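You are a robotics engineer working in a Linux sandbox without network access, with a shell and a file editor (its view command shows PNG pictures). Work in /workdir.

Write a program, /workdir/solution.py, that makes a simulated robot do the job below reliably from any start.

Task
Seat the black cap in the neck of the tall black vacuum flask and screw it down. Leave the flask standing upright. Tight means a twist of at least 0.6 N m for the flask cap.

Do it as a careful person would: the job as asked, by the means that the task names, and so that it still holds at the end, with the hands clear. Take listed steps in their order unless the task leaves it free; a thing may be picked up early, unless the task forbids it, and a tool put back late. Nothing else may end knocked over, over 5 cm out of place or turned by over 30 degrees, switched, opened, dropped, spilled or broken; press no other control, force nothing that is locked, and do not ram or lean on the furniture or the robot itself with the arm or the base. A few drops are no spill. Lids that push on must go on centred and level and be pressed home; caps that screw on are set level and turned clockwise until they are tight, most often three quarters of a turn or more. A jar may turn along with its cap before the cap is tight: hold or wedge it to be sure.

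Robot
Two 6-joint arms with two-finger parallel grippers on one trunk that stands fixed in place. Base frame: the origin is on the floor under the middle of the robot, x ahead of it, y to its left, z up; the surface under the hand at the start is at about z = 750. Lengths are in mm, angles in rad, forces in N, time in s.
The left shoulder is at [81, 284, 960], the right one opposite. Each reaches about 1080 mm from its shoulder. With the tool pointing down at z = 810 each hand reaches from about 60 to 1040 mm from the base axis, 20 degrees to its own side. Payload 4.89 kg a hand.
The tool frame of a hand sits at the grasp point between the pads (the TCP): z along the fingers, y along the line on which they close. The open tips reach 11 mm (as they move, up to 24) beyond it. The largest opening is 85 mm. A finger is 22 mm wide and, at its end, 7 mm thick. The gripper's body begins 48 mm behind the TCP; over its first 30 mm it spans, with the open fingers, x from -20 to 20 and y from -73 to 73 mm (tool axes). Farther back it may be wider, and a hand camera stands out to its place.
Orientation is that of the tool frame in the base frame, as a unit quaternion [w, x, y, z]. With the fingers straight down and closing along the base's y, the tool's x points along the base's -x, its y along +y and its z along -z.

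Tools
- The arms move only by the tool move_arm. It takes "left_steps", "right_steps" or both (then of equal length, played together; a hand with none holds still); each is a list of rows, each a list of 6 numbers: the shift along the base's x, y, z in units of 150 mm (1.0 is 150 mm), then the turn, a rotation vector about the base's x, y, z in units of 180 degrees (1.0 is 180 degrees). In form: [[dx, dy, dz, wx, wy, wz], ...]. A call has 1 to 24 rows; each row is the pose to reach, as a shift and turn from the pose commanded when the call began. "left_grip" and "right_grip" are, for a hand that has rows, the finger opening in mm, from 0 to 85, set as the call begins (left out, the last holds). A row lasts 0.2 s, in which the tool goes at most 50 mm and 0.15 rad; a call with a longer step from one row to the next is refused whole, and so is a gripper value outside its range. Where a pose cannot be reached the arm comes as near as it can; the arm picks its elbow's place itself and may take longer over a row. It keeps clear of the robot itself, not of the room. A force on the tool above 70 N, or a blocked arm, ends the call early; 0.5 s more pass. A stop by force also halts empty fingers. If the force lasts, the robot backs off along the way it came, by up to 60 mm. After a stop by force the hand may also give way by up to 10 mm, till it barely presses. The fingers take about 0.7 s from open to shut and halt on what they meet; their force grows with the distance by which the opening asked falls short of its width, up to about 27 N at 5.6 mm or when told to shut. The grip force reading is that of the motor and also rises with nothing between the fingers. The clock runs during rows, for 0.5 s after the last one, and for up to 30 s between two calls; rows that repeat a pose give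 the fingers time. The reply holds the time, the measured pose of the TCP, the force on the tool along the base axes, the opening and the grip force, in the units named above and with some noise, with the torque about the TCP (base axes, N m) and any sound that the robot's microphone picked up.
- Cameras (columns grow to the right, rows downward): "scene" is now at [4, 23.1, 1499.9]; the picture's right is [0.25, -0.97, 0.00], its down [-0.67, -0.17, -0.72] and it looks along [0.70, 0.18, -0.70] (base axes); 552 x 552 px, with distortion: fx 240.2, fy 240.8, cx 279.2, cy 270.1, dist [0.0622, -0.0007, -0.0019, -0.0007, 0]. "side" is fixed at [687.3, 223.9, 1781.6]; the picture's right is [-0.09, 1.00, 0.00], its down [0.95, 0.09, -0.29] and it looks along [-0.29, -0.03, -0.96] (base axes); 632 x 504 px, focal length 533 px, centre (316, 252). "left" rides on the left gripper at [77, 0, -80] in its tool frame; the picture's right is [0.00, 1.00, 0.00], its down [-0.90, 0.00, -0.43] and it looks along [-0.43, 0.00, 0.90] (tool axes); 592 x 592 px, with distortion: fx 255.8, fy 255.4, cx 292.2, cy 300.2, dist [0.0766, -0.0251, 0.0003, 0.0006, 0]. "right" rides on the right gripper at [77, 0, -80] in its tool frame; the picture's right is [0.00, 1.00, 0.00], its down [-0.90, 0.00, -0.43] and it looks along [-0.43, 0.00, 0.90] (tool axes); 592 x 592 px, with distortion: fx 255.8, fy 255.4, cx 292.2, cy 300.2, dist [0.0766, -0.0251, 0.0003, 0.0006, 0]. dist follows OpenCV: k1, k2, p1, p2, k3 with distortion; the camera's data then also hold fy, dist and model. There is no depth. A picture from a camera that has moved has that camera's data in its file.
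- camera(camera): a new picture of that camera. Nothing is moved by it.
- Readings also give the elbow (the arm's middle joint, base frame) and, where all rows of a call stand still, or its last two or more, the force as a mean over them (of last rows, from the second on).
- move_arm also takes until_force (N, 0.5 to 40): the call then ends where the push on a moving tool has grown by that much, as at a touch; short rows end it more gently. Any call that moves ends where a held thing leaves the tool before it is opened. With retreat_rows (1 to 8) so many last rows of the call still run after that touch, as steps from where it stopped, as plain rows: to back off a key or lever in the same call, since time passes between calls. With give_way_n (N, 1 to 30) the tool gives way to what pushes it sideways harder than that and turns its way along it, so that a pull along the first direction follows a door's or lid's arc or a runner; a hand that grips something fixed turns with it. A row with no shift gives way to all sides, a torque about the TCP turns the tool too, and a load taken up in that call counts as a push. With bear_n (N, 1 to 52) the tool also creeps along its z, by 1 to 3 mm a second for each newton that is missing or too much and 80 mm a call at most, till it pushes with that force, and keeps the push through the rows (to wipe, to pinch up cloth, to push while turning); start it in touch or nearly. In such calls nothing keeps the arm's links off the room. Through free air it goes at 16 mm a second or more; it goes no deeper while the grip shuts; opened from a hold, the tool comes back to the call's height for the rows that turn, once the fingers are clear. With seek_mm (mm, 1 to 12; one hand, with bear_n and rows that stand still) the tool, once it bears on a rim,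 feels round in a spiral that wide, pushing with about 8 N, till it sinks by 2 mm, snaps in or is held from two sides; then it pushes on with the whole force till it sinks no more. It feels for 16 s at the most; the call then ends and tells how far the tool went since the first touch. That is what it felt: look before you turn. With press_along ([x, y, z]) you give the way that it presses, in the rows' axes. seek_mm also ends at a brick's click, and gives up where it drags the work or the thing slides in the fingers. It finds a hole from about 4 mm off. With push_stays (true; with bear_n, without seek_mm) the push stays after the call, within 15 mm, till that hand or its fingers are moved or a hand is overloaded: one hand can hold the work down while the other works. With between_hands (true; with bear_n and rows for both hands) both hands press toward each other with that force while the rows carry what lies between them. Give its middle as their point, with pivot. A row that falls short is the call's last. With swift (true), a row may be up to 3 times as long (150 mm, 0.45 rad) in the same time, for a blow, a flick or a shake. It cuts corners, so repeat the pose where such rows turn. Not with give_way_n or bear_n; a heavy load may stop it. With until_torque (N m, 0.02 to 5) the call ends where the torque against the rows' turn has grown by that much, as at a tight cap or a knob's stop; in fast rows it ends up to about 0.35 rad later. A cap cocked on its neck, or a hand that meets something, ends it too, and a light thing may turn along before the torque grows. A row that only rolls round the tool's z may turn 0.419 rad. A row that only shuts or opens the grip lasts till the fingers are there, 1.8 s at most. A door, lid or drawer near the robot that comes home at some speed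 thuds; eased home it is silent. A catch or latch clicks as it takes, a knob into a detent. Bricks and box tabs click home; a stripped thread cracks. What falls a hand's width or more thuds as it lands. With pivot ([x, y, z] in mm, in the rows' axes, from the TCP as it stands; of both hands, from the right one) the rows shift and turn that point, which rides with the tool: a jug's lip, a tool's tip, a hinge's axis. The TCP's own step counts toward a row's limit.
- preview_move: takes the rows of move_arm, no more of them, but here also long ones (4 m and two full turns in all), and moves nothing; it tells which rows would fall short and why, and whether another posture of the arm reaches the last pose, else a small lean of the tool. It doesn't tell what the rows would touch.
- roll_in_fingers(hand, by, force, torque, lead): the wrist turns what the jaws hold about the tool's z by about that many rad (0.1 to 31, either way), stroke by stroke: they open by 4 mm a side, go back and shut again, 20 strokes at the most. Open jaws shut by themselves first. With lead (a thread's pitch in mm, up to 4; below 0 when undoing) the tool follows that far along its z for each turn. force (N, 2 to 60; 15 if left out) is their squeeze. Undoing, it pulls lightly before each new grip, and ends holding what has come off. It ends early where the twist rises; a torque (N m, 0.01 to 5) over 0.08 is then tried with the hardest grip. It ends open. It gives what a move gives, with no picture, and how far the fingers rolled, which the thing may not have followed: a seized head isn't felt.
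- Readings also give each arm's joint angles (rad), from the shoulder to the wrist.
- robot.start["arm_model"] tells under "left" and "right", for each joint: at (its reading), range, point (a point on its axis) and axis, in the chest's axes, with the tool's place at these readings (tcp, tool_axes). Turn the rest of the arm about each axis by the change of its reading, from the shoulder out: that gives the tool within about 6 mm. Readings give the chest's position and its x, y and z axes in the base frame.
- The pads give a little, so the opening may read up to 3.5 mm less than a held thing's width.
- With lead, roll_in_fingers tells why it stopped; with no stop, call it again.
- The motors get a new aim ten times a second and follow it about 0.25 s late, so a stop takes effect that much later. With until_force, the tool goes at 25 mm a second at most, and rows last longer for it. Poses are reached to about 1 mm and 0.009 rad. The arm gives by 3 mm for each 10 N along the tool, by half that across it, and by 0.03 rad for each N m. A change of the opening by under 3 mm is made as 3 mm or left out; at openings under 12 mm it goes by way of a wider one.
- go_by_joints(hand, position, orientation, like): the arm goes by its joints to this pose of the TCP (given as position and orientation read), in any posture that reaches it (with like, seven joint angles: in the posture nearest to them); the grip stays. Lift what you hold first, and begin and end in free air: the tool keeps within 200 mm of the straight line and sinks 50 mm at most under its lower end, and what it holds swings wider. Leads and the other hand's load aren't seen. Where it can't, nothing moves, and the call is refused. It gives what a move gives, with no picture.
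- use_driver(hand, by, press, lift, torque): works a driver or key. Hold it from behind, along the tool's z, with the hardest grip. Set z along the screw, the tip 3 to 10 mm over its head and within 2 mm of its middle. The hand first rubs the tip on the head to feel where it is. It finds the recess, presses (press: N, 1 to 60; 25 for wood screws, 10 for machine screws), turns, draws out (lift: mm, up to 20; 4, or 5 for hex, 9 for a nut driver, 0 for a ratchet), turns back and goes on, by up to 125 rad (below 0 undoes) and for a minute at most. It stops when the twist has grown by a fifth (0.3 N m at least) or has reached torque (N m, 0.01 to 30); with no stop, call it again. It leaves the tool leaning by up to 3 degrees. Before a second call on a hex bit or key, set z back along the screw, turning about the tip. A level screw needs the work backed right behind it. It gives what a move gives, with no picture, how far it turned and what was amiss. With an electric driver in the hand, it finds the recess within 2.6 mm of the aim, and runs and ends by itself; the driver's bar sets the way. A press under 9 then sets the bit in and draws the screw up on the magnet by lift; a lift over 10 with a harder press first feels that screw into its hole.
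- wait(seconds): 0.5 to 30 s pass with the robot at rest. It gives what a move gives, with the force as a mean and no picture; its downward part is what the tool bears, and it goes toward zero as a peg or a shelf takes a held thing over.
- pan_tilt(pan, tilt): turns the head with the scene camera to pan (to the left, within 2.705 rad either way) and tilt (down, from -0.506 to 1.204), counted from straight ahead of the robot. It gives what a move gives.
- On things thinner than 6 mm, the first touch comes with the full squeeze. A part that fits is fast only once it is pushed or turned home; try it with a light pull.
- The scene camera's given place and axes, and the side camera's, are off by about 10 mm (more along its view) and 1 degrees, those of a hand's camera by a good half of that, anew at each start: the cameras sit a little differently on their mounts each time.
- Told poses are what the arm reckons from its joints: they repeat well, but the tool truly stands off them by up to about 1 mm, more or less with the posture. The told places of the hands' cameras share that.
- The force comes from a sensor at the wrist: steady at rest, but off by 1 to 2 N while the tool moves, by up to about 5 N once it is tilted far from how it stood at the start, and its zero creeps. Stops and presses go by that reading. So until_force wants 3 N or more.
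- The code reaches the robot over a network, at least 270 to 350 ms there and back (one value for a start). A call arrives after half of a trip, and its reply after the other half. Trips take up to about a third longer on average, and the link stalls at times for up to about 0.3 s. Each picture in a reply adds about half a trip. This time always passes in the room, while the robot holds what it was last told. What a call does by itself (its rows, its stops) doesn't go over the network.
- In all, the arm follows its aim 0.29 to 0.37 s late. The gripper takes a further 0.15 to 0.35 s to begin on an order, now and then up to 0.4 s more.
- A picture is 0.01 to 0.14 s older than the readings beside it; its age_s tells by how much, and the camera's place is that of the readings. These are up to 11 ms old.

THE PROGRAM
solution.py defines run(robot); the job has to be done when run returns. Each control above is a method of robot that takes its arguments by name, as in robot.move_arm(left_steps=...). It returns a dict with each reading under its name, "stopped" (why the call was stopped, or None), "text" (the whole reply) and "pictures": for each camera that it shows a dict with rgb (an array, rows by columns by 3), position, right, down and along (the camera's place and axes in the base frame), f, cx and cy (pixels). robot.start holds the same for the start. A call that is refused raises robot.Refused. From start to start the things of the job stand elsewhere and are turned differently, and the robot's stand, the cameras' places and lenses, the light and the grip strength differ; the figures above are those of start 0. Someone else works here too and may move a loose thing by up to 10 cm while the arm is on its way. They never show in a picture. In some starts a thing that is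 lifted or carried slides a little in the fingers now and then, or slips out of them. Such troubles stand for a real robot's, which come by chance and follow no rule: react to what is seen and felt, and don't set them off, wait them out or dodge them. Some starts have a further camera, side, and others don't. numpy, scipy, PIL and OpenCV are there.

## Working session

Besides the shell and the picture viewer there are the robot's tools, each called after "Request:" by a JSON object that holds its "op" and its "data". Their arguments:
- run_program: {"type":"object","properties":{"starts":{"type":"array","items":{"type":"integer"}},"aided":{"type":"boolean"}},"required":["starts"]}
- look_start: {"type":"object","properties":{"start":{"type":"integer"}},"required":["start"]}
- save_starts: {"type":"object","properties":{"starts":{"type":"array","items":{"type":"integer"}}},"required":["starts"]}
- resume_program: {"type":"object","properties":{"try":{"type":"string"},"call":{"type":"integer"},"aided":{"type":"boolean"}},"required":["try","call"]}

Start 0 reads:
time_s: 0.0
left_position: [442.8, 343.1, 1278.8]
left_orientation: [0.0, -0.002, 1.0, 0.0]
left_contact_force: [0.0, 0.0, 0.0]
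left_wrist_torque: [0.0, 0.0, 0.0]
left_grip_width: 85.2
left_grip_force: 0.0
left_joint angles: [-0.152, -0.229, 0.0, 1.415, 1.185, 1.571, -0.15]
left_elbow: [-34.0, 398.0, 1373.9]
right_position: [386.1, -38.4, 1213.9]
right_orientation: [0.0, 0.0, 1.0, 0.0]
right_contact_force: [0.0, 0.0, 0.0]
right_wrist_torque: [0.0, 0.0, 0.0]
right_grip_width: 85.2
right_grip_force: 0.0
right_joint angles: [0.593, -0.003, 0.0, 1.393, 1.389, 1.571, 0.593]
right_elbow: [55.0, -414.9, 1385.0]
chest position: [0.1, 0.0, 959.9]
chest axes: [[1.0, 0.0, 0.0], [0.0, 1.0, 0.0], [0.0, 0.0, 1.0]]
head pan, tilt: [0.251, 0.77]
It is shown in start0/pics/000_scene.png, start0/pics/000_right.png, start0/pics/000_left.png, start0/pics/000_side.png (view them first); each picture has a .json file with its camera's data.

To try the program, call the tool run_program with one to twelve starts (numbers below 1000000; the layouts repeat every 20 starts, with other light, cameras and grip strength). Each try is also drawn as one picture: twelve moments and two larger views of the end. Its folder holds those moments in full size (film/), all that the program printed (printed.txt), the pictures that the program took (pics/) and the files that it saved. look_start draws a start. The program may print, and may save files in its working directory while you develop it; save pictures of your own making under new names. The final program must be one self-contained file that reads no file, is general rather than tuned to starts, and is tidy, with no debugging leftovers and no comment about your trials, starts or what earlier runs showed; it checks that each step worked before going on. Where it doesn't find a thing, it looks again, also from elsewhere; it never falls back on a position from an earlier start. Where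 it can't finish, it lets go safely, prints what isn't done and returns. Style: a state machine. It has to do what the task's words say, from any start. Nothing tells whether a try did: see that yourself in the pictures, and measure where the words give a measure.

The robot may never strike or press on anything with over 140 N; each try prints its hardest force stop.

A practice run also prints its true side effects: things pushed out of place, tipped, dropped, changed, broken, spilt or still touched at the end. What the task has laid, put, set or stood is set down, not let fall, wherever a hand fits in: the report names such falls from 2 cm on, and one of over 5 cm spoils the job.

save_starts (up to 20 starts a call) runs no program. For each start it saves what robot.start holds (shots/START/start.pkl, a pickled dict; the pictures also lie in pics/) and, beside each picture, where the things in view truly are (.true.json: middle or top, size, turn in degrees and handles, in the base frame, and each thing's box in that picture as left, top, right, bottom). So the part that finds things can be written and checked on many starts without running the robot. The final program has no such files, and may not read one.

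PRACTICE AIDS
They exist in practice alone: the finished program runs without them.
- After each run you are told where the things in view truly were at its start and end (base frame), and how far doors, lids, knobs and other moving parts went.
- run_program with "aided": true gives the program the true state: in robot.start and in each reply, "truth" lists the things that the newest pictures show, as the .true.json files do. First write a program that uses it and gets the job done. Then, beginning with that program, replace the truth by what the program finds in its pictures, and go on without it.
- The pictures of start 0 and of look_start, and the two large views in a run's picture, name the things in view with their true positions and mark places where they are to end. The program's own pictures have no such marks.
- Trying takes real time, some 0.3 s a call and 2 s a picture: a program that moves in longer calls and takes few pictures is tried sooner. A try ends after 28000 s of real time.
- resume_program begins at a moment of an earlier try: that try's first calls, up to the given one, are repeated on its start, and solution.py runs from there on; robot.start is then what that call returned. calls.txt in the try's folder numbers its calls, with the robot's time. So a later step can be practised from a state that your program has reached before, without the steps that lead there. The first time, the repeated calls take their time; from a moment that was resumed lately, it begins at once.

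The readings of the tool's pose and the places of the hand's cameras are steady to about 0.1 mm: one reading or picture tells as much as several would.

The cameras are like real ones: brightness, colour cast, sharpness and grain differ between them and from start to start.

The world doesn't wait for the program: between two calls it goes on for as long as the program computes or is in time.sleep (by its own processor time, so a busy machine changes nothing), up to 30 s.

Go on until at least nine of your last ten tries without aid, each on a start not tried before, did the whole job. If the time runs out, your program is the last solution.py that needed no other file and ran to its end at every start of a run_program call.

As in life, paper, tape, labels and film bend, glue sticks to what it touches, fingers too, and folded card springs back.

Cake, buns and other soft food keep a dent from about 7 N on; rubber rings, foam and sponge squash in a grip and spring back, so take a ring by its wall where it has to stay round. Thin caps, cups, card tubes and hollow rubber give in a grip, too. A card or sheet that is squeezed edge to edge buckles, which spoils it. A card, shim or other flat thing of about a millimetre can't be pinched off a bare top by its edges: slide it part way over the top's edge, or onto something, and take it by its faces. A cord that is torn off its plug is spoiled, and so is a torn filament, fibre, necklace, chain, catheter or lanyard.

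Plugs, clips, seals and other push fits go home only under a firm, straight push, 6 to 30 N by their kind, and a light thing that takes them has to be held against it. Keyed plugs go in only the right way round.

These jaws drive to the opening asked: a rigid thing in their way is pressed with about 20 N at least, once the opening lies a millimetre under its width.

```bash
cd /workdir; ls -laR . | head -50; cat start0/pics/*.json; nproc; python3 -V
```

```text
.:
total 16
drwxr-xr-x  4 agent agent 4096 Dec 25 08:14 .
drwxr-xr-x 22 root  root  4096 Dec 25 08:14 ..
drwxr-xr-x  2 agent agent 4096 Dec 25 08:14 pics
drwxr-xr-x  3 agent agent 4096 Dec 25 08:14 start0

./pics:
total 8
drwxr-xr-x 2 agent agent 4096 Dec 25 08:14 .
drwxr-xr-x 4 agent agent 4096 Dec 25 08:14 ..

./start0:
total 12
drwxr-xr-x 3 agent agent 4096 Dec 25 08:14 .
drwxr-xr-x 4 agent agent 4096 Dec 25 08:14 ..
drwxr-xr-x 2 agent agent 4096 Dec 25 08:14 pics

./start0/pics:
total 1620
drwxr-xr-x 2 agent agent   4096 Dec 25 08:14 .
drwxr-xr-x 3 agent agent   4096 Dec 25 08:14 ..
-rw-r--r-- 1 agent agent    267 Jan  1  1970 000_left.json
-rw-r--r-- 1 agent agent 411249 Jan  1  1970 000_left.png
-rw-r--r-- 1 agent agent    271 Jan  1  1970 000_right.json
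-rw-r--r-- 1 agent agent 391589 Jan  1  1970 000_right.png
-rw-r--r-- 1 agent agent    273 Jan  1  1970 000_scene.json
-rw-r--r-- 1 agent agent 446629 Jan  1  1970 000_scene.png
-rw-r--r-- 1 agent agent    196 Jan  1  1970 000_side.json
-rw-r--r-- 1 agent agent 374874 Jan  1  1970 000_side.png
{"position": [367.0, 343.3, 1358.4], "right": [-0.002, 1.0, 0.0002], "down": [0.9023, 0.0017, 0.431], "along": [0.431, 0.001, -0.9024], "f": 255.8, "cx": 292.2, "cy": 300.2, "fy": 255.4, "dist": [0.0766, -0.0251, 0.0003, 0.0006, 0], "model": "radial", "age_s": 0.043}{"position": [309.1, -39.6, 1292.8], "right": [0.0009, 1.0, 0.0009], "down": [0.9021, -0.0013, 0.4316], "along": [0.4316, 0.0005, -0.9021], "f": 255.8, "cx": 292.2, "cy": 300.2, "fy": 255.4, "dist": [0.0766, -0.0251, 0.0003, 0.0006, 0], "model": "radial", "age_s": 0.042}{"position": [4.0, 23.1, 1499.9], "right": [0.2495, -0.9684, 0.0], "down": [-0.6736, -0.1735, -0.7185], "along": [0.6957, 0.1792, -0.6956], "f": 240.2, "cx": 279.2, "cy": 270.1, "fy": 240.8, "dist": [0.0622, -0.0007, -0.0019, -0.0007, 0], "model": "radial", "age_s": 0.029}{"position": [687.3, 223.9, 1781.6], "right": [-0.0902, 0.9959, 0.0], "down": [0.9533, 0.0864, -0.2895], "along": [-0.2883, -0.0261, -0.9572], "f": 533.4, "cx": 316.0, "cy": 252.0, "age_s": 0.029}2
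Python 3.13.15
```

View /workdir/start0/pics/000_scene.png

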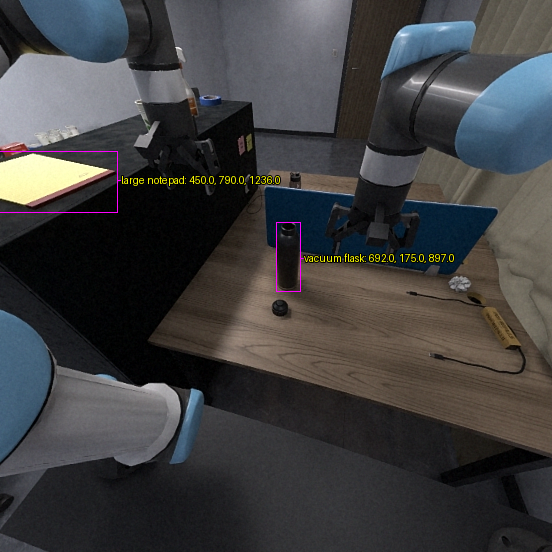

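View /workdir/start0/pics/000_right.png

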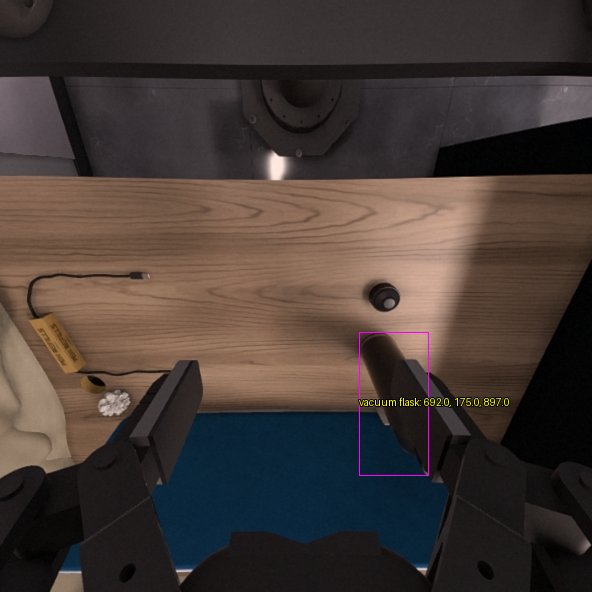

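View /workdir/start0/pics/000_left.png

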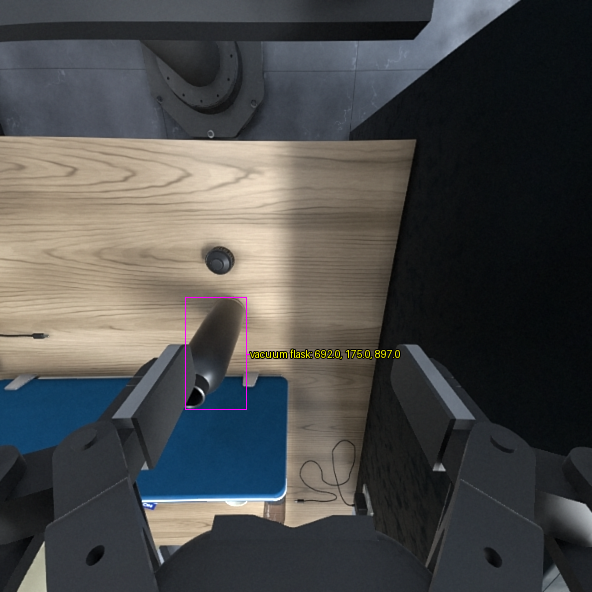

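View /workdir/start0/pics/000_side.png

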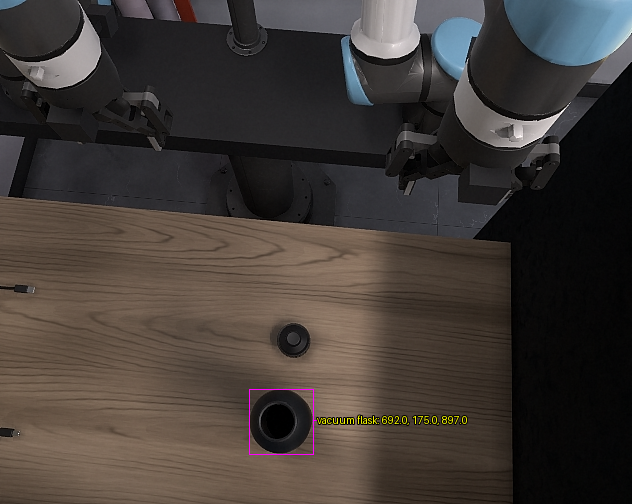

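Request:
{"op": "save_starts", "data": {"starts": [0,1,2,3,4,5,6,7,8,9,10,11,12,13,14,15,16,17,18,19]}}

```text
shots/0: start.pkl, pics/000_scene.true.json, pics/000_right.true.json, pics/000_left.true.json, pics/000_side.true.json
shots/1: start.pkl, pics/000_scene.true.json, pics/000_right.true.json, pics/000_left.true.json, pics/000_side.true.json
shots/2: start.pkl, pics/000_scene.true.json, pics/000_right.true.json, pics/000_left.true.json, pics/000_side.true.json
shots/3: start.pkl, pics/000_scene.true.json, pics/000_right.true.json, pics/000_left.true.json, pics/000_side.true.json
shots/4: start.pkl, pics/000_scene.true.json, pics/000_right.true.json, pics/000_left.true.json, pics/000_side.true.json
shots/5: start.pkl, pics/000_scene.true.json, pics/000_right.true.json, pics/000_left.true.json, pics/000_side.true.json
shots/6: start.pkl, pics/000_scene.true.json, pics/000_right.true.json, pics/000_left.true.json, pics/000_side.true.json
shots/7: start.pkl, pics/000_scene.true.json, pics/000_right.true.json, pics/000_left.true.json, pics/000_side.true.json
shots/8: start.pkl, pics/000_scene.true.json, pics/000_right.true.json, pics/000_left.true.json, pics/000_side.true.json
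shots/9: start.pkl, pics/000_scene.true.json, pics/000_right.true.json, pics/000_left.true.json, pics/000_side.true.json
shots/10: start.pkl, pics/000_scene.true.json, pics/000_right.true.json, pics/000_left.true.json, pics/000_side.true.json
shots/11: start.pkl, pics/000_scene.true.json, pics/000_right.true.json, pics/000_left.true.json, pics/000_side.true.json
shots/12: start.pkl, pics/000_scene.true.json, pics/000_right.true.json, pics/000_left.true.json, pics/000_side.true.json
shots/13: start.pkl, pics/000_scene.true.json, pics/000_right.true.json, pics/000_left.true.json, pics/000_side.true.json
shots/14: start.pkl, pics/000_scene.true.json, pics/000_right.true.json, pics/000_left.true.json, pics/000_side.true.json
shots/15: start.pkl, pics/000_scene.true.json, pics/000_right.true.json, pics/000_left.true.json, pics/000_side.true.json
shots/16: start.pkl, pics/000_scene.true.json, pics/000_right.true.json, pics/000_left.true.json, pics/000_side.true.json
shots/17: start.pkl, pics/000_scene.true.json, pics/000_right.true.json, pics/000_left.true.json, pics/000_side.true.json
shots/18: start.pkl, pics/000_scene.true.json, pics/000_right.true.json, pics/000_left.true.json, pics/000_side.true.json
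shots/19: start.pkl, pics/000_scene.true.json, pics/000_right.true.json, pics/000_left.true.json, pics/000_side.true.json
```

```bash
cd /workdir; ls shots/0 shots/0/pics; cat shots/0/pics/*.true.json; python3 -c "
import pickle,numpy as np
d=pickle.load(open('shots/0/start.pkl','rb'))
for k,v in d.items():
    if k=='pictures':
        for c,p in v.items(): print(c,{a:(b.shape if hasattr(b,'shape') and a=='rgb' else b) for a,b in p.items()})
    else: print(k,':',v)
"; pip list 2>/dev/null
```

```text
shots/0:
pics
start.pkl

shots/0/pics:
000_left.json
000_left.png
000_left.true.json
000_right.json
000_right.png
000_right.true.json
000_scene.json
000_scene.png
000_scene.true.json
000_side.json
000_side.png
000_side.true.json
{"time_s": 0.0, "things": [{"name": "vacuum flask", "centre": [692.0, 175.0, 897.0], "size": [88.0, 88.0, 295.0], "yaw": 32.0, "tilt": 0, "foot_top_z": [750.0, 1045.0], "box": [185, 297, 246, 409]}, {"name": "large notepad", "centre": [450.0, 790.0, 1236.0], "size": [210.0, 297.0, 8.0], "yaw": 174.0, "tilt": 0, "foot_top_z": [1232.0, 1240.0]}]}{"time_s": 0.0, "things": [{"name": "vacuum flask", "centre": [692.0, 175.0, 897.0], "size": [88.0, 88.0, 295.0], "yaw": 32.0, "tilt": 0, "foot_top_z": [750.0, 1045.0], "box": [359, 332, 428, 475]}, {"name": "large notepad", "centre": [450.0, 790.0, 1236.0], "size": [210.0, 297.0, 8.0], "yaw": 174.0, "tilt": 0, "foot_top_z": [1232.0, 1240.0]}]}{"time_s": 0.0, "things": [{"name": "vacuum flask", "centre": [692.0, 175.0, 897.0], "size": [88.0, 88.0, 295.0], "yaw": 32.0, "tilt": 0, "foot_top_z": [750.0, 1045.0], "box": [276, 222, 300, 291]}, {"name": "large notepad", "centre": [450.0, 790.0, 1236.0], "size": [210.0, 297.0, 8.0], "yaw": 174.0, "tilt": 0, "foot_top_z": [1232.0, 1240.0], "box": [-11, 151, 117, 212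]}]}{"time_s": 0.0, "things": [{"name": "vacuum flask", "centre": [692.0, 175.0, 897.0], "size": [88.0, 88.0, 295.0], "yaw": 32.0, "tilt": 0, "foot_top_z": [750.0, 1045.0], "box": [249, 389, 313, 454]}, {"name": "large notepad", "centre": [450.0, 790.0, 1236.0], "size": [210.0, 297.0, 8.0], "yaw": 174.0, "tilt": 0, "foot_top_z": [1232.0, 1240.0]}]}stopped : None
text : time_s: 0.0
left_position: [442.8, 343.1, 1278.8]
left_orientation: [0.0, -0.002, 1.0, 0.0]
left_contact_force: [0.0, 0.0, 0.0]
left_wrist_torque: [0.0, 0.0, 0.0]
left_grip_width: 85.2
left_grip_force: 0.0
left_joint angles: [-0.152, -0.229, 0.0, 1.415, 1.185, 1.571, -0.15]
left_elbow: [-34.0, 398.0, 1373.9]
right_position: [386.1, -38.4, 1213.9]
right_orientation: [0.0, 0.0, 1.0, 0.0]
right_contact_force: [0.0, 0.0, 0.0]
right_wrist_torque: [0.0, 0.0, 0.0]
right_grip_width: 85.2
right_grip_force: 0.0
right_joint angles: [0.593, -0.003, 0.0, 1.393, 1.389, 1.571, 0.593]
right_elbow: [55.0, -414.9, 1385.0]
chest position: [0.1, 0.0, 959.9]
chest axes: [[1.0, 0.0, 0.0], [0.0, 1.0, 0.0], [0.0, 0.0, 1.0]]
head pan, tilt: [0.251, 0.77]
time_s : 0.0
left_position : [442.8, 343.1, 1278.8]
left_orientation : [0.0, -0.002, 1.0, 0.0]
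left_contact_force : [0.0, 0.0, 0.0]
left_wrist_torque : [0.0, 0.0, 0.0]
left_grip_width : 85.2
left_grip_force : 0.0
left_joint angles : [-0.152, -0.229, 0.0, 1.415, 1.185, 1.571, -0.15]
left_elbow : [-34.0, 398.0, 1373.9]
right_position : [386.1, -38.4, 1213.9]
right_orientation : [0.0, 0.0, 1.0, 0.0]
right_contact_force : [0.0, 0.0, 0.0]
right_wrist_torque : [0.0, 0.0, 0.0]
right_grip_width : 85.2
right_grip_force : 0.0
right_joint angles : [0.593, -0.003, 0.0, 1.393, 1.389, 1.571, 0.593]
right_elbow : [55.0, -414.9, 1385.0]
chest position : [0.1, 0.0, 959.9]
chest axes : [[1.0, 0.0, 0.0], [0.0, 1.0, 0.0], [0.0, 0.0, 1.0]]
head pan, tilt : [0.251, 0.77]
scene {'position': array([   4. ,   23.1, 1499.9]), 'right': array([ 0.2495, -0.9684,  0.    ]), 'down': array([-0.6736, -0.1735, -0.7185]), 'along': array([ 0.6957,  0.1792, -0.6956]), 'f': 240.2, 'cx': 279.2, 'cy': 270.1, 'fy': 240.8, 'dist': array([ 0.0622, -0.0007, -0.0019, -0.0007,  0.    ]), 'model': 'radial', 'age_s': 0.029, 'rgb': (552, 552, 3)}
right {'position': array([ 309.1,  -39.6, 1292.8]), 'right': array([9.e-04, 1.e+00, 9.e-04]), 'down': array([ 0.9021, -0.0013,  0.4316]), 'along': array([ 4.316e-01,  5.000e-04, -9.021e-01]), 'f': 255.8, 'cx': 292.2, 'cy': 300.2, 'fy': 255.4, 'dist': array([ 0.0766, -0.0251,  0.0003,  0.0006,  0.    ]), 'model': 'radial', 'age_s': 0.042, 'rgb': (592, 592, 3)}
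left {'position': array([ 367. ,  343.3, 1358.4]), 'right': array([-2.e-03,  1.e+00,  2.e-04]), 'down': array([0.9023, 0.0017, 0.431 ]), 'along': array([ 0.431 ,  0.001 , -0.9024]), 'f': 255.8, 'cx': 292.2, 'cy': 300.2, 'fy': 255.4, 'dist': array([ 0.0766, -0.0251,  0.0003,  0.0006,  0.    ]), 'model': 'radial', 'age_s': 0.043, 'rgb': (592, 592, 3)}
side {'position': array([ 687.3,  223.9, 1781.6]), 'right': array([-0.0902,  0.9959,  0.    ]), 'down': array([ 0.9533,  0.0864, -0.2895]), 'along': array([-0.2883, -0.0261, -0.9572]), 'f': 533.4, 'cx': 316.0, 'cy': 252.0, 'age_s': 0.029, 'rgb': (504, 632, 3)}
arm_model : {'left': {'at': [-0.15272, -0.22916, 0.0, 1.41511, 1.1856, 1.57062, -0.14992], 'range': [[-2.96706, 2.96706], [-1.65806, 1.95477], [0.0, 0.0], [0.03491, 2.86234], [-1.15192, 4.76475], [-2.96706, 2.96706], [-3.05433, 3.05433]], 'point': [[60.0, 420.0, 0.0], [81.0, 283.6, 0.0], [81.0, 283.6, 0.0], [-34.4, 398.4, 413.9], [324.7, 453.6, 561.1], [344.0, 328.1, 561.1], [442.9, 343.3, 461.1]], 'axis': [[0.0, 0.0, -1.0], [-0.1521, 0.9884, 0.0], [0.0, 0.0, 0.0], [-0.1521, 0.9884, 0.0], [0.1521, -0.9884, 0.0], [0.9884, 0.1521, -0.0002], [0.0002, 0.0002, 1.0]], 'slides': [False, False, False, False, False, False, False], 'tcp': [442.8, 343.3, 319.0], 'tool_axes': [[-1.0, -0.0028, 0.0002], [-0.0028, 1.0, -0.0002], [-0.0002, -0.0002, -1.0]]}, 'right': {'at': [0.59341, -0.00419, 0.0, 1.39312, 1.38946, 1.57097, 0.59341], 'range': [[-2.96706, 2.96706], [-1.65806, 1.95477], [0.0, 0.0], [0.03491, 2.86234], [-1.15192, 4.76475], [-2.96706, 2.96706], [-3.05433, 3.05433]], 'point': [[60.0, -420.0, 0.0], [-17.2, -305.6, 0.0], [-17.2, -305.6, 0.0], [54.6, -415.2, 425.0], [374.2, -199.6, 495.9], [303.2, -94.4, 495.9], [386.2, -38.4, 396.0]], 'axis': [[0.0, 0.0, 1.0], [-0.5591, 0.8291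, 0.0], [0.0, 0.0, 0.0], [-0.5591, 0.8291, 0.0], [0.5591, -0.8291, 0.0], [-0.8291, -0.5591, -0.0006], [0.0005, 0.0002, -1.0]], 'slides': [False, False, False, False, False, False, False], 'tcp': [386.2, -38.4, 253.9], 'tool_axes': [[-1.0, 0.0001, -0.0005], [0.0001, 1.0, 0.0002], [0.0005, 0.0002, -1.0]]}}
```

```bash
cd /workdir; python3 -c "
import pickle,json,glob,numpy as np
for s in range(20):
    d=pickle.load(open(f'shots/{s}/start.pkl','rb'))
    T={}
    for f in glob.glob(f'shots/{s}/pics/*.true.json'):
        for t in json.load(open(f))['things']: T[t['name']]=t
    print(s,list(d['pictures']),d['left_position'],d['right_position'],d['head pan, tilt'],d['chest position'],d['left_orientation'],d['right_orientation'])
    for t in T.values(): print('     ',{k:v for k,v in t.items() if k!='box'})
"; python3 -c "import cv2,scipy,numpy,PIL;print(cv2.__version__,scipy.__version__,numpy.__version__)"
python3 -c "
from PIL import Image,ImageDraw
for k in range(4):
    W=Image.new('RGB',(552*3,552*2))
    for i in range(5):
        s=k*5+i
        im=Image.open(f'/workdir/shots/{s}/pics/000_scene.png').convert('RGB').resize((552,552)); ImageDraw.Draw(im).text((5,5),str(s),fill='yellow')
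        W.paste(im,(552*(i%3),552*(i//3)))
    W.save(f'/tmp/scene{k}.png')
"
```

```text
0 ['scene', 'right', 'left', 'side'] [442.8, 343.1, 1278.8] [386.1, -38.4, 1213.9] [0.251, 0.77] [0.1, 0.0, 959.9] [0.0, -0.002, 1.0, 0.0] [0.0, 0.0, 1.0, 0.0]
      {'name': 'vacuum flask', 'centre': [692.0, 175.0, 897.0], 'size': [88.0, 88.0, 295.0], 'yaw': 32.0, 'tilt': 0, 'foot_top_z': [750.0, 1045.0]}
      {'name': 'large notepad', 'centre': [450.0, 790.0, 1236.0], 'size': [210.0, 297.0, 8.0], 'yaw': 174.0, 'tilt': 0, 'foot_top_z': [1232.0, 1240.0]}
1 ['scene', 'right', 'left', 'side'] [472.5, 300.9, 1223.3] [453.4, -138.8, 1220.8] [-0.007, 0.988] [0.0, -0.0, 960.1] [0.0, 0.001, 1.0, -0.001] [0.001, 0.001, 1.0, 0.001]
      {'name': 'vacuum flask', 'centre': [439.0, 17.0, 897.0], 'size': [88.0, 88.0, 295.0], 'yaw': -32.0, 'tilt': 0, 'foot_top_z': [750.0, 1045.0]}
2 ['scene', 'right', 'left', 'side'] [366.2, 128.4, 1280.3] [424.0, -213.4, 1263.4] [-0.122, 0.726] [-0.1, 0.0, 959.9] [-0.002, -0.003, 1.0, -0.002] [0.001, 0.0, 1.0, 0.0]
      {'name': 'vacuum flask', 'centre': [691.0, -197.0, 897.0], 'size': [88.0, 88.0, 295.0], 'yaw': -116.0, 'tilt': 0, 'foot_top_z': [750.0, 1045.0]}
3 ['scene', 'right', 'left', 'side'] [480.0, 288.9, 1219.5] [450.2, -149.7, 1233.7] [0.049, 0.805] [-0.0, -0.0, 960.0] [0.0, -0.001, 1.0, 0.0] [0.0, -0.001, 1.0, 0.0]
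      {'name': 'vacuum flask', 'centre': [472.0, -5.0, 897.0], 'size': [88.0, 88.0, 295.0], 'yaw': 69.0, 'tilt': 0, 'foot_top_z': [750.0, 1045.0]}
4 ['scene', 'right', 'left', 'side'] [436.4, 185.8, 1225.8] [443.2, -168.7, 1242.7] [-0.134, 0.813] [-0.1, 0.1, 960.2] [0.0, 0.0, 1.0, 0.0] [0.001, 0.0, 1.0, 0.0]
      {'name': 'vacuum flask', 'centre': [448.0, -127.0, 897.0], 'size': [88.0, 88.0, 295.0], 'yaw': 53.0, 'tilt': 0, 'foot_top_z': [750.0, 1045.0]}
5 ['scene', 'right', 'left', 'side'] [462.2, 106.0, 1210.6] [484.9, -281.5, 1258.3] [-0.201, 0.513] [0.0, -0.1, 959.8] [0.0, 0.001, 1.0, 0.0] [0.0, 0.0, 1.0, 0.0]
      {'name': 'vacuum flask', 'centre': [743.0, -252.0, 897.0], 'size': [88.0, 88.0, 295.0], 'yaw': -140.0, 'tilt': 0, 'foot_top_z': [750.0, 1045.0]}
6 ['scene', 'right', 'left', 'side'] [376.0, 96.1, 1272.9] [475.1, -298.7, 1230.8] [0.01, 0.911] [-0.1, 0.0, 960.1] [0.0, 0.0, 1.0, 0.0] [0.0, 0.001, 1.0, 0.0]
      {'name': 'vacuum flask', 'centre': [425.0, -176.0, 897.0], 'size': [88.0, 88.0, 295.0], 'yaw': -40.0, 'tilt': 0, 'foot_top_z': [750.0, 1045.0]}
7 ['scene', 'right', 'left', 'side'] [508.3, 319.7, 1233.1] [382.4, -64.0, 1217.5] [0.34, 0.691] [-0.1, -0.1, 959.7] [0.0, 0.0, 1.0, 0.0] [0.001, -0.001, 1.0, 0.0]
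      {'name': 'vacuum flask', 'centre': [609.0, 55.0, 897.0], 'size': [88.0, 88.0, 295.0], 'yaw': 20.0, 'tilt': 0, 'foot_top_z': [750.0, 1045.0]}
8 ['scene', 'right', 'left', 'side'] [372.8, 108.6, 1271.8] [483.3, -283.7, 1184.4] [0.117, 0.88] [-0.0, 0.1, 960.2] [0.0, 0.0, 1.0, 0.0] [0.001, -0.001, 1.0, 0.0]
      {'name': 'vacuum flask', 'centre': [704.0, -134.0, 897.0], 'size': [88.0, 88.0, 295.0], 'yaw': -126.0, 'tilt': 0, 'foot_top_z': [750.0, 1045.0]}
      {'name': 'wide lead plug', 'centre': [400.0, -369.0, 754.0], 'size': [38.0, 15.0, 8.0], 'yaw': 90.0, 'tilt': 0, 'foot_top_z': [750.0, 758.0]}
9 ['scene', 'right', 'left', 'side'] [438.9, 179.7, 1227.7] [516.6, -217.5, 1200.2] [0.122, 0.826] [0.0, 0.1, 959.9] [-0.001, 0.0, 1.0, 0.0] [0.0, 0.0, 1.0, 0.0]
      {'name': 'vacuum flask', 'centre': [525.0, -8.0, 897.0], 'size': [88.0, 88.0, 295.0], 'yaw': 62.0, 'tilt': 0, 'foot_top_z': [750.0, 1045.0]}
10 ['scene', 'right', 'left', 'side'] [441.3, 174.2, 1243.5] [376.4, -91.9, 1238.0] [-0.222, 0.599] [0.1, -0.1, 959.9] [0.0, 0.0, 1.0, 0.0] [-0.002, -0.002, 1.0, -0.001]
      {'name': 'vacuum flask', 'centre': [609.0, 4.0, 897.0], 'size': [88.0, 88.0, 295.0], 'yaw': 165.0, 'tilt': 0, 'foot_top_z': [750.0, 1045.0]}
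11 ['scene', 'right', 'left', 'side'] [444.9, 161.7, 1225.9] [497.9, -258.7, 1245.6] [0.07, 0.93] [0.1, 0.1, 959.9] [0.0, 0.002, 1.0, 0.001] [0.0, 0.0, 1.0, 0.001]
      {'name': 'vacuum flask', 'centre': [399.0, -130.0, 897.0], 'size': [88.0, 88.0, 295.0], 'yaw': 77.0, 'tilt': 0, 'foot_top_z': [750.0, 1045.0]}
12 ['scene', 'right', 'left', 'side'] [463.2, 316.6, 1177.8] [469.9, -63.9, 1186.0] [0.346, 0.756] [0.1, 0.0, 960.0] [0.0, 0.0, 1.0, 0.0] [0.0, 0.0, 1.0, 0.0]
      {'name': 'vacuum flask', 'centre': [791.0, 100.0, 897.0], 'size': [88.0, 88.0, 295.0], 'yaw': -113.0, 'tilt': 0, 'foot_top_z': [750.0, 1045.0]}
      {'name': 'flask cap', 'centre': [600.0, 170.0, 773.0], 'size': [62.0, 62.0, 46.0], 'yaw': 90.0, 'tilt': 0, 'foot_top_z': [750.0, 795.0]}
13 ['scene', 'right', 'left', 'side'] [446.9, 158.3, 1217.4] [428.5, -202.1, 1260.6] [0.03, 0.74] [-0.0, 0.1, 959.9] [-0.001, 0.0, 1.0, 0.0] [-0.001, -0.001, 1.0, 0.0]
      {'name': 'vacuum flask', 'centre': [781.0, -88.0, 897.0], 'size': [88.0, 88.0, 295.0], 'yaw': -157.0, 'tilt': 0, 'foot_top_z': [750.0, 1045.0]}
14 ['scene', 'right', 'left', 'side'] [385.5, 43.4, 1262.7] [429.1, -359.8, 1261.1] [-0.183, 0.784] [0.0, 0.1, 959.9] [-0.001, 0.0, 1.0, 0.0] [0.001, 0.002, 1.0, 0.001]
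      {'name': 'vacuum flask', 'centre': [685.0, -319.0, 897.0], 'size': [88.0, 88.0, 295.0], 'yaw': 29.0, 'tilt': 0, 'foot_top_z': [750.0, 1045.0]}
15 ['scene', 'right', 'left', 'side'] [371.6, 113.2, 1252.1] [435.1, -188.9, 1258.7] [0.077, 0.7] [-0.0, 0.0, 960.1] [0.0, 0.0, 1.0, -0.001] [0.0, 0.0, 1.0, 0.0]
      {'name': 'vacuum flask', 'centre': [521.0, -95.0, 897.0], 'size': [88.0, 88.0, 295.0], 'yaw': 61.0, 'tilt': 0, 'foot_top_z': [750.0, 1045.0]}
16 ['scene', 'right', 'left', 'side'] [453.6, 139.0, 1215.6] [565.7, -399.7, 1180.0] [-0.115, 0.808] [-0.1, -0.0, 960.1] [0.0, 0.0, 1.0, 0.0] [-0.001, 0.0, 1.0, -0.001]
      {'name': 'vacuum flask', 'centre': [778.0, -189.0, 897.0], 'size': [88.0, 88.0, 295.0], 'yaw': 80.0, 'tilt': 0, 'foot_top_z': [750.0, 1045.0]}
      {'name': 'wide lead plug', 'centre': [550.0, -419.0, 754.0], 'size': [38.0, 15.0, 8.0], 'yaw': 90.0, 'tilt': 0, 'foot_top_z': [750.0, 758.0]}
17 ['scene', 'right', 'left', 'side'] [362.3, 137.0, 1267.1] [492.6, -267.4, 1202.4] [0.192, 0.744] [-0.2, -0.1, 960.1] [0.0, 0.001, 1.0, 0.0] [0.0, 0.0, 1.0, 0.0]
      {'name': 'vacuum flask', 'centre': [856.0, -104.0, 897.0], 'size': [88.0, 88.0, 295.0], 'yaw': 0.0, 'tilt': 0, 'foot_top_z': [750.0, 1045.0]}
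18 ['scene', 'right', 'left', 'side'] [429.6, 201.5, 1273.5] [364.0, -133.0, 1280.0] [-0.155, 0.897] [0.1, -0.1, 959.9] [0.001, 0.0, 1.0, 0.0] [0.0, 0.0, 1.0, 0.0]
      {'name': 'vacuum flask', 'centre': [589.0, -13.0, 897.0], 'size': [88.0, 88.0, 295.0], 'yaw': 177.0, 'tilt': 0, 'foot_top_z': [750.0, 1045.0]}
19 ['scene', 'right', 'left', 'side'] [378.3, 88.1, 1222.2] [485.3, -280.8, 1185.0] [-0.206, 0.726] [-0.1, -0.1, 960.1] [0.0, 0.0, 1.0, 0.0] [0.0, 0.0, 1.0, 0.0]
      {'name': 'vacuum flask', 'centre': [553.0, -147.0, 897.0], 'size': [88.0, 88.0, 295.0], 'yaw': -27.0, 'tilt': 0, 'foot_top_z': [750.0, 1045.0]}
4.12.0 1.16.1 2.3.5
```

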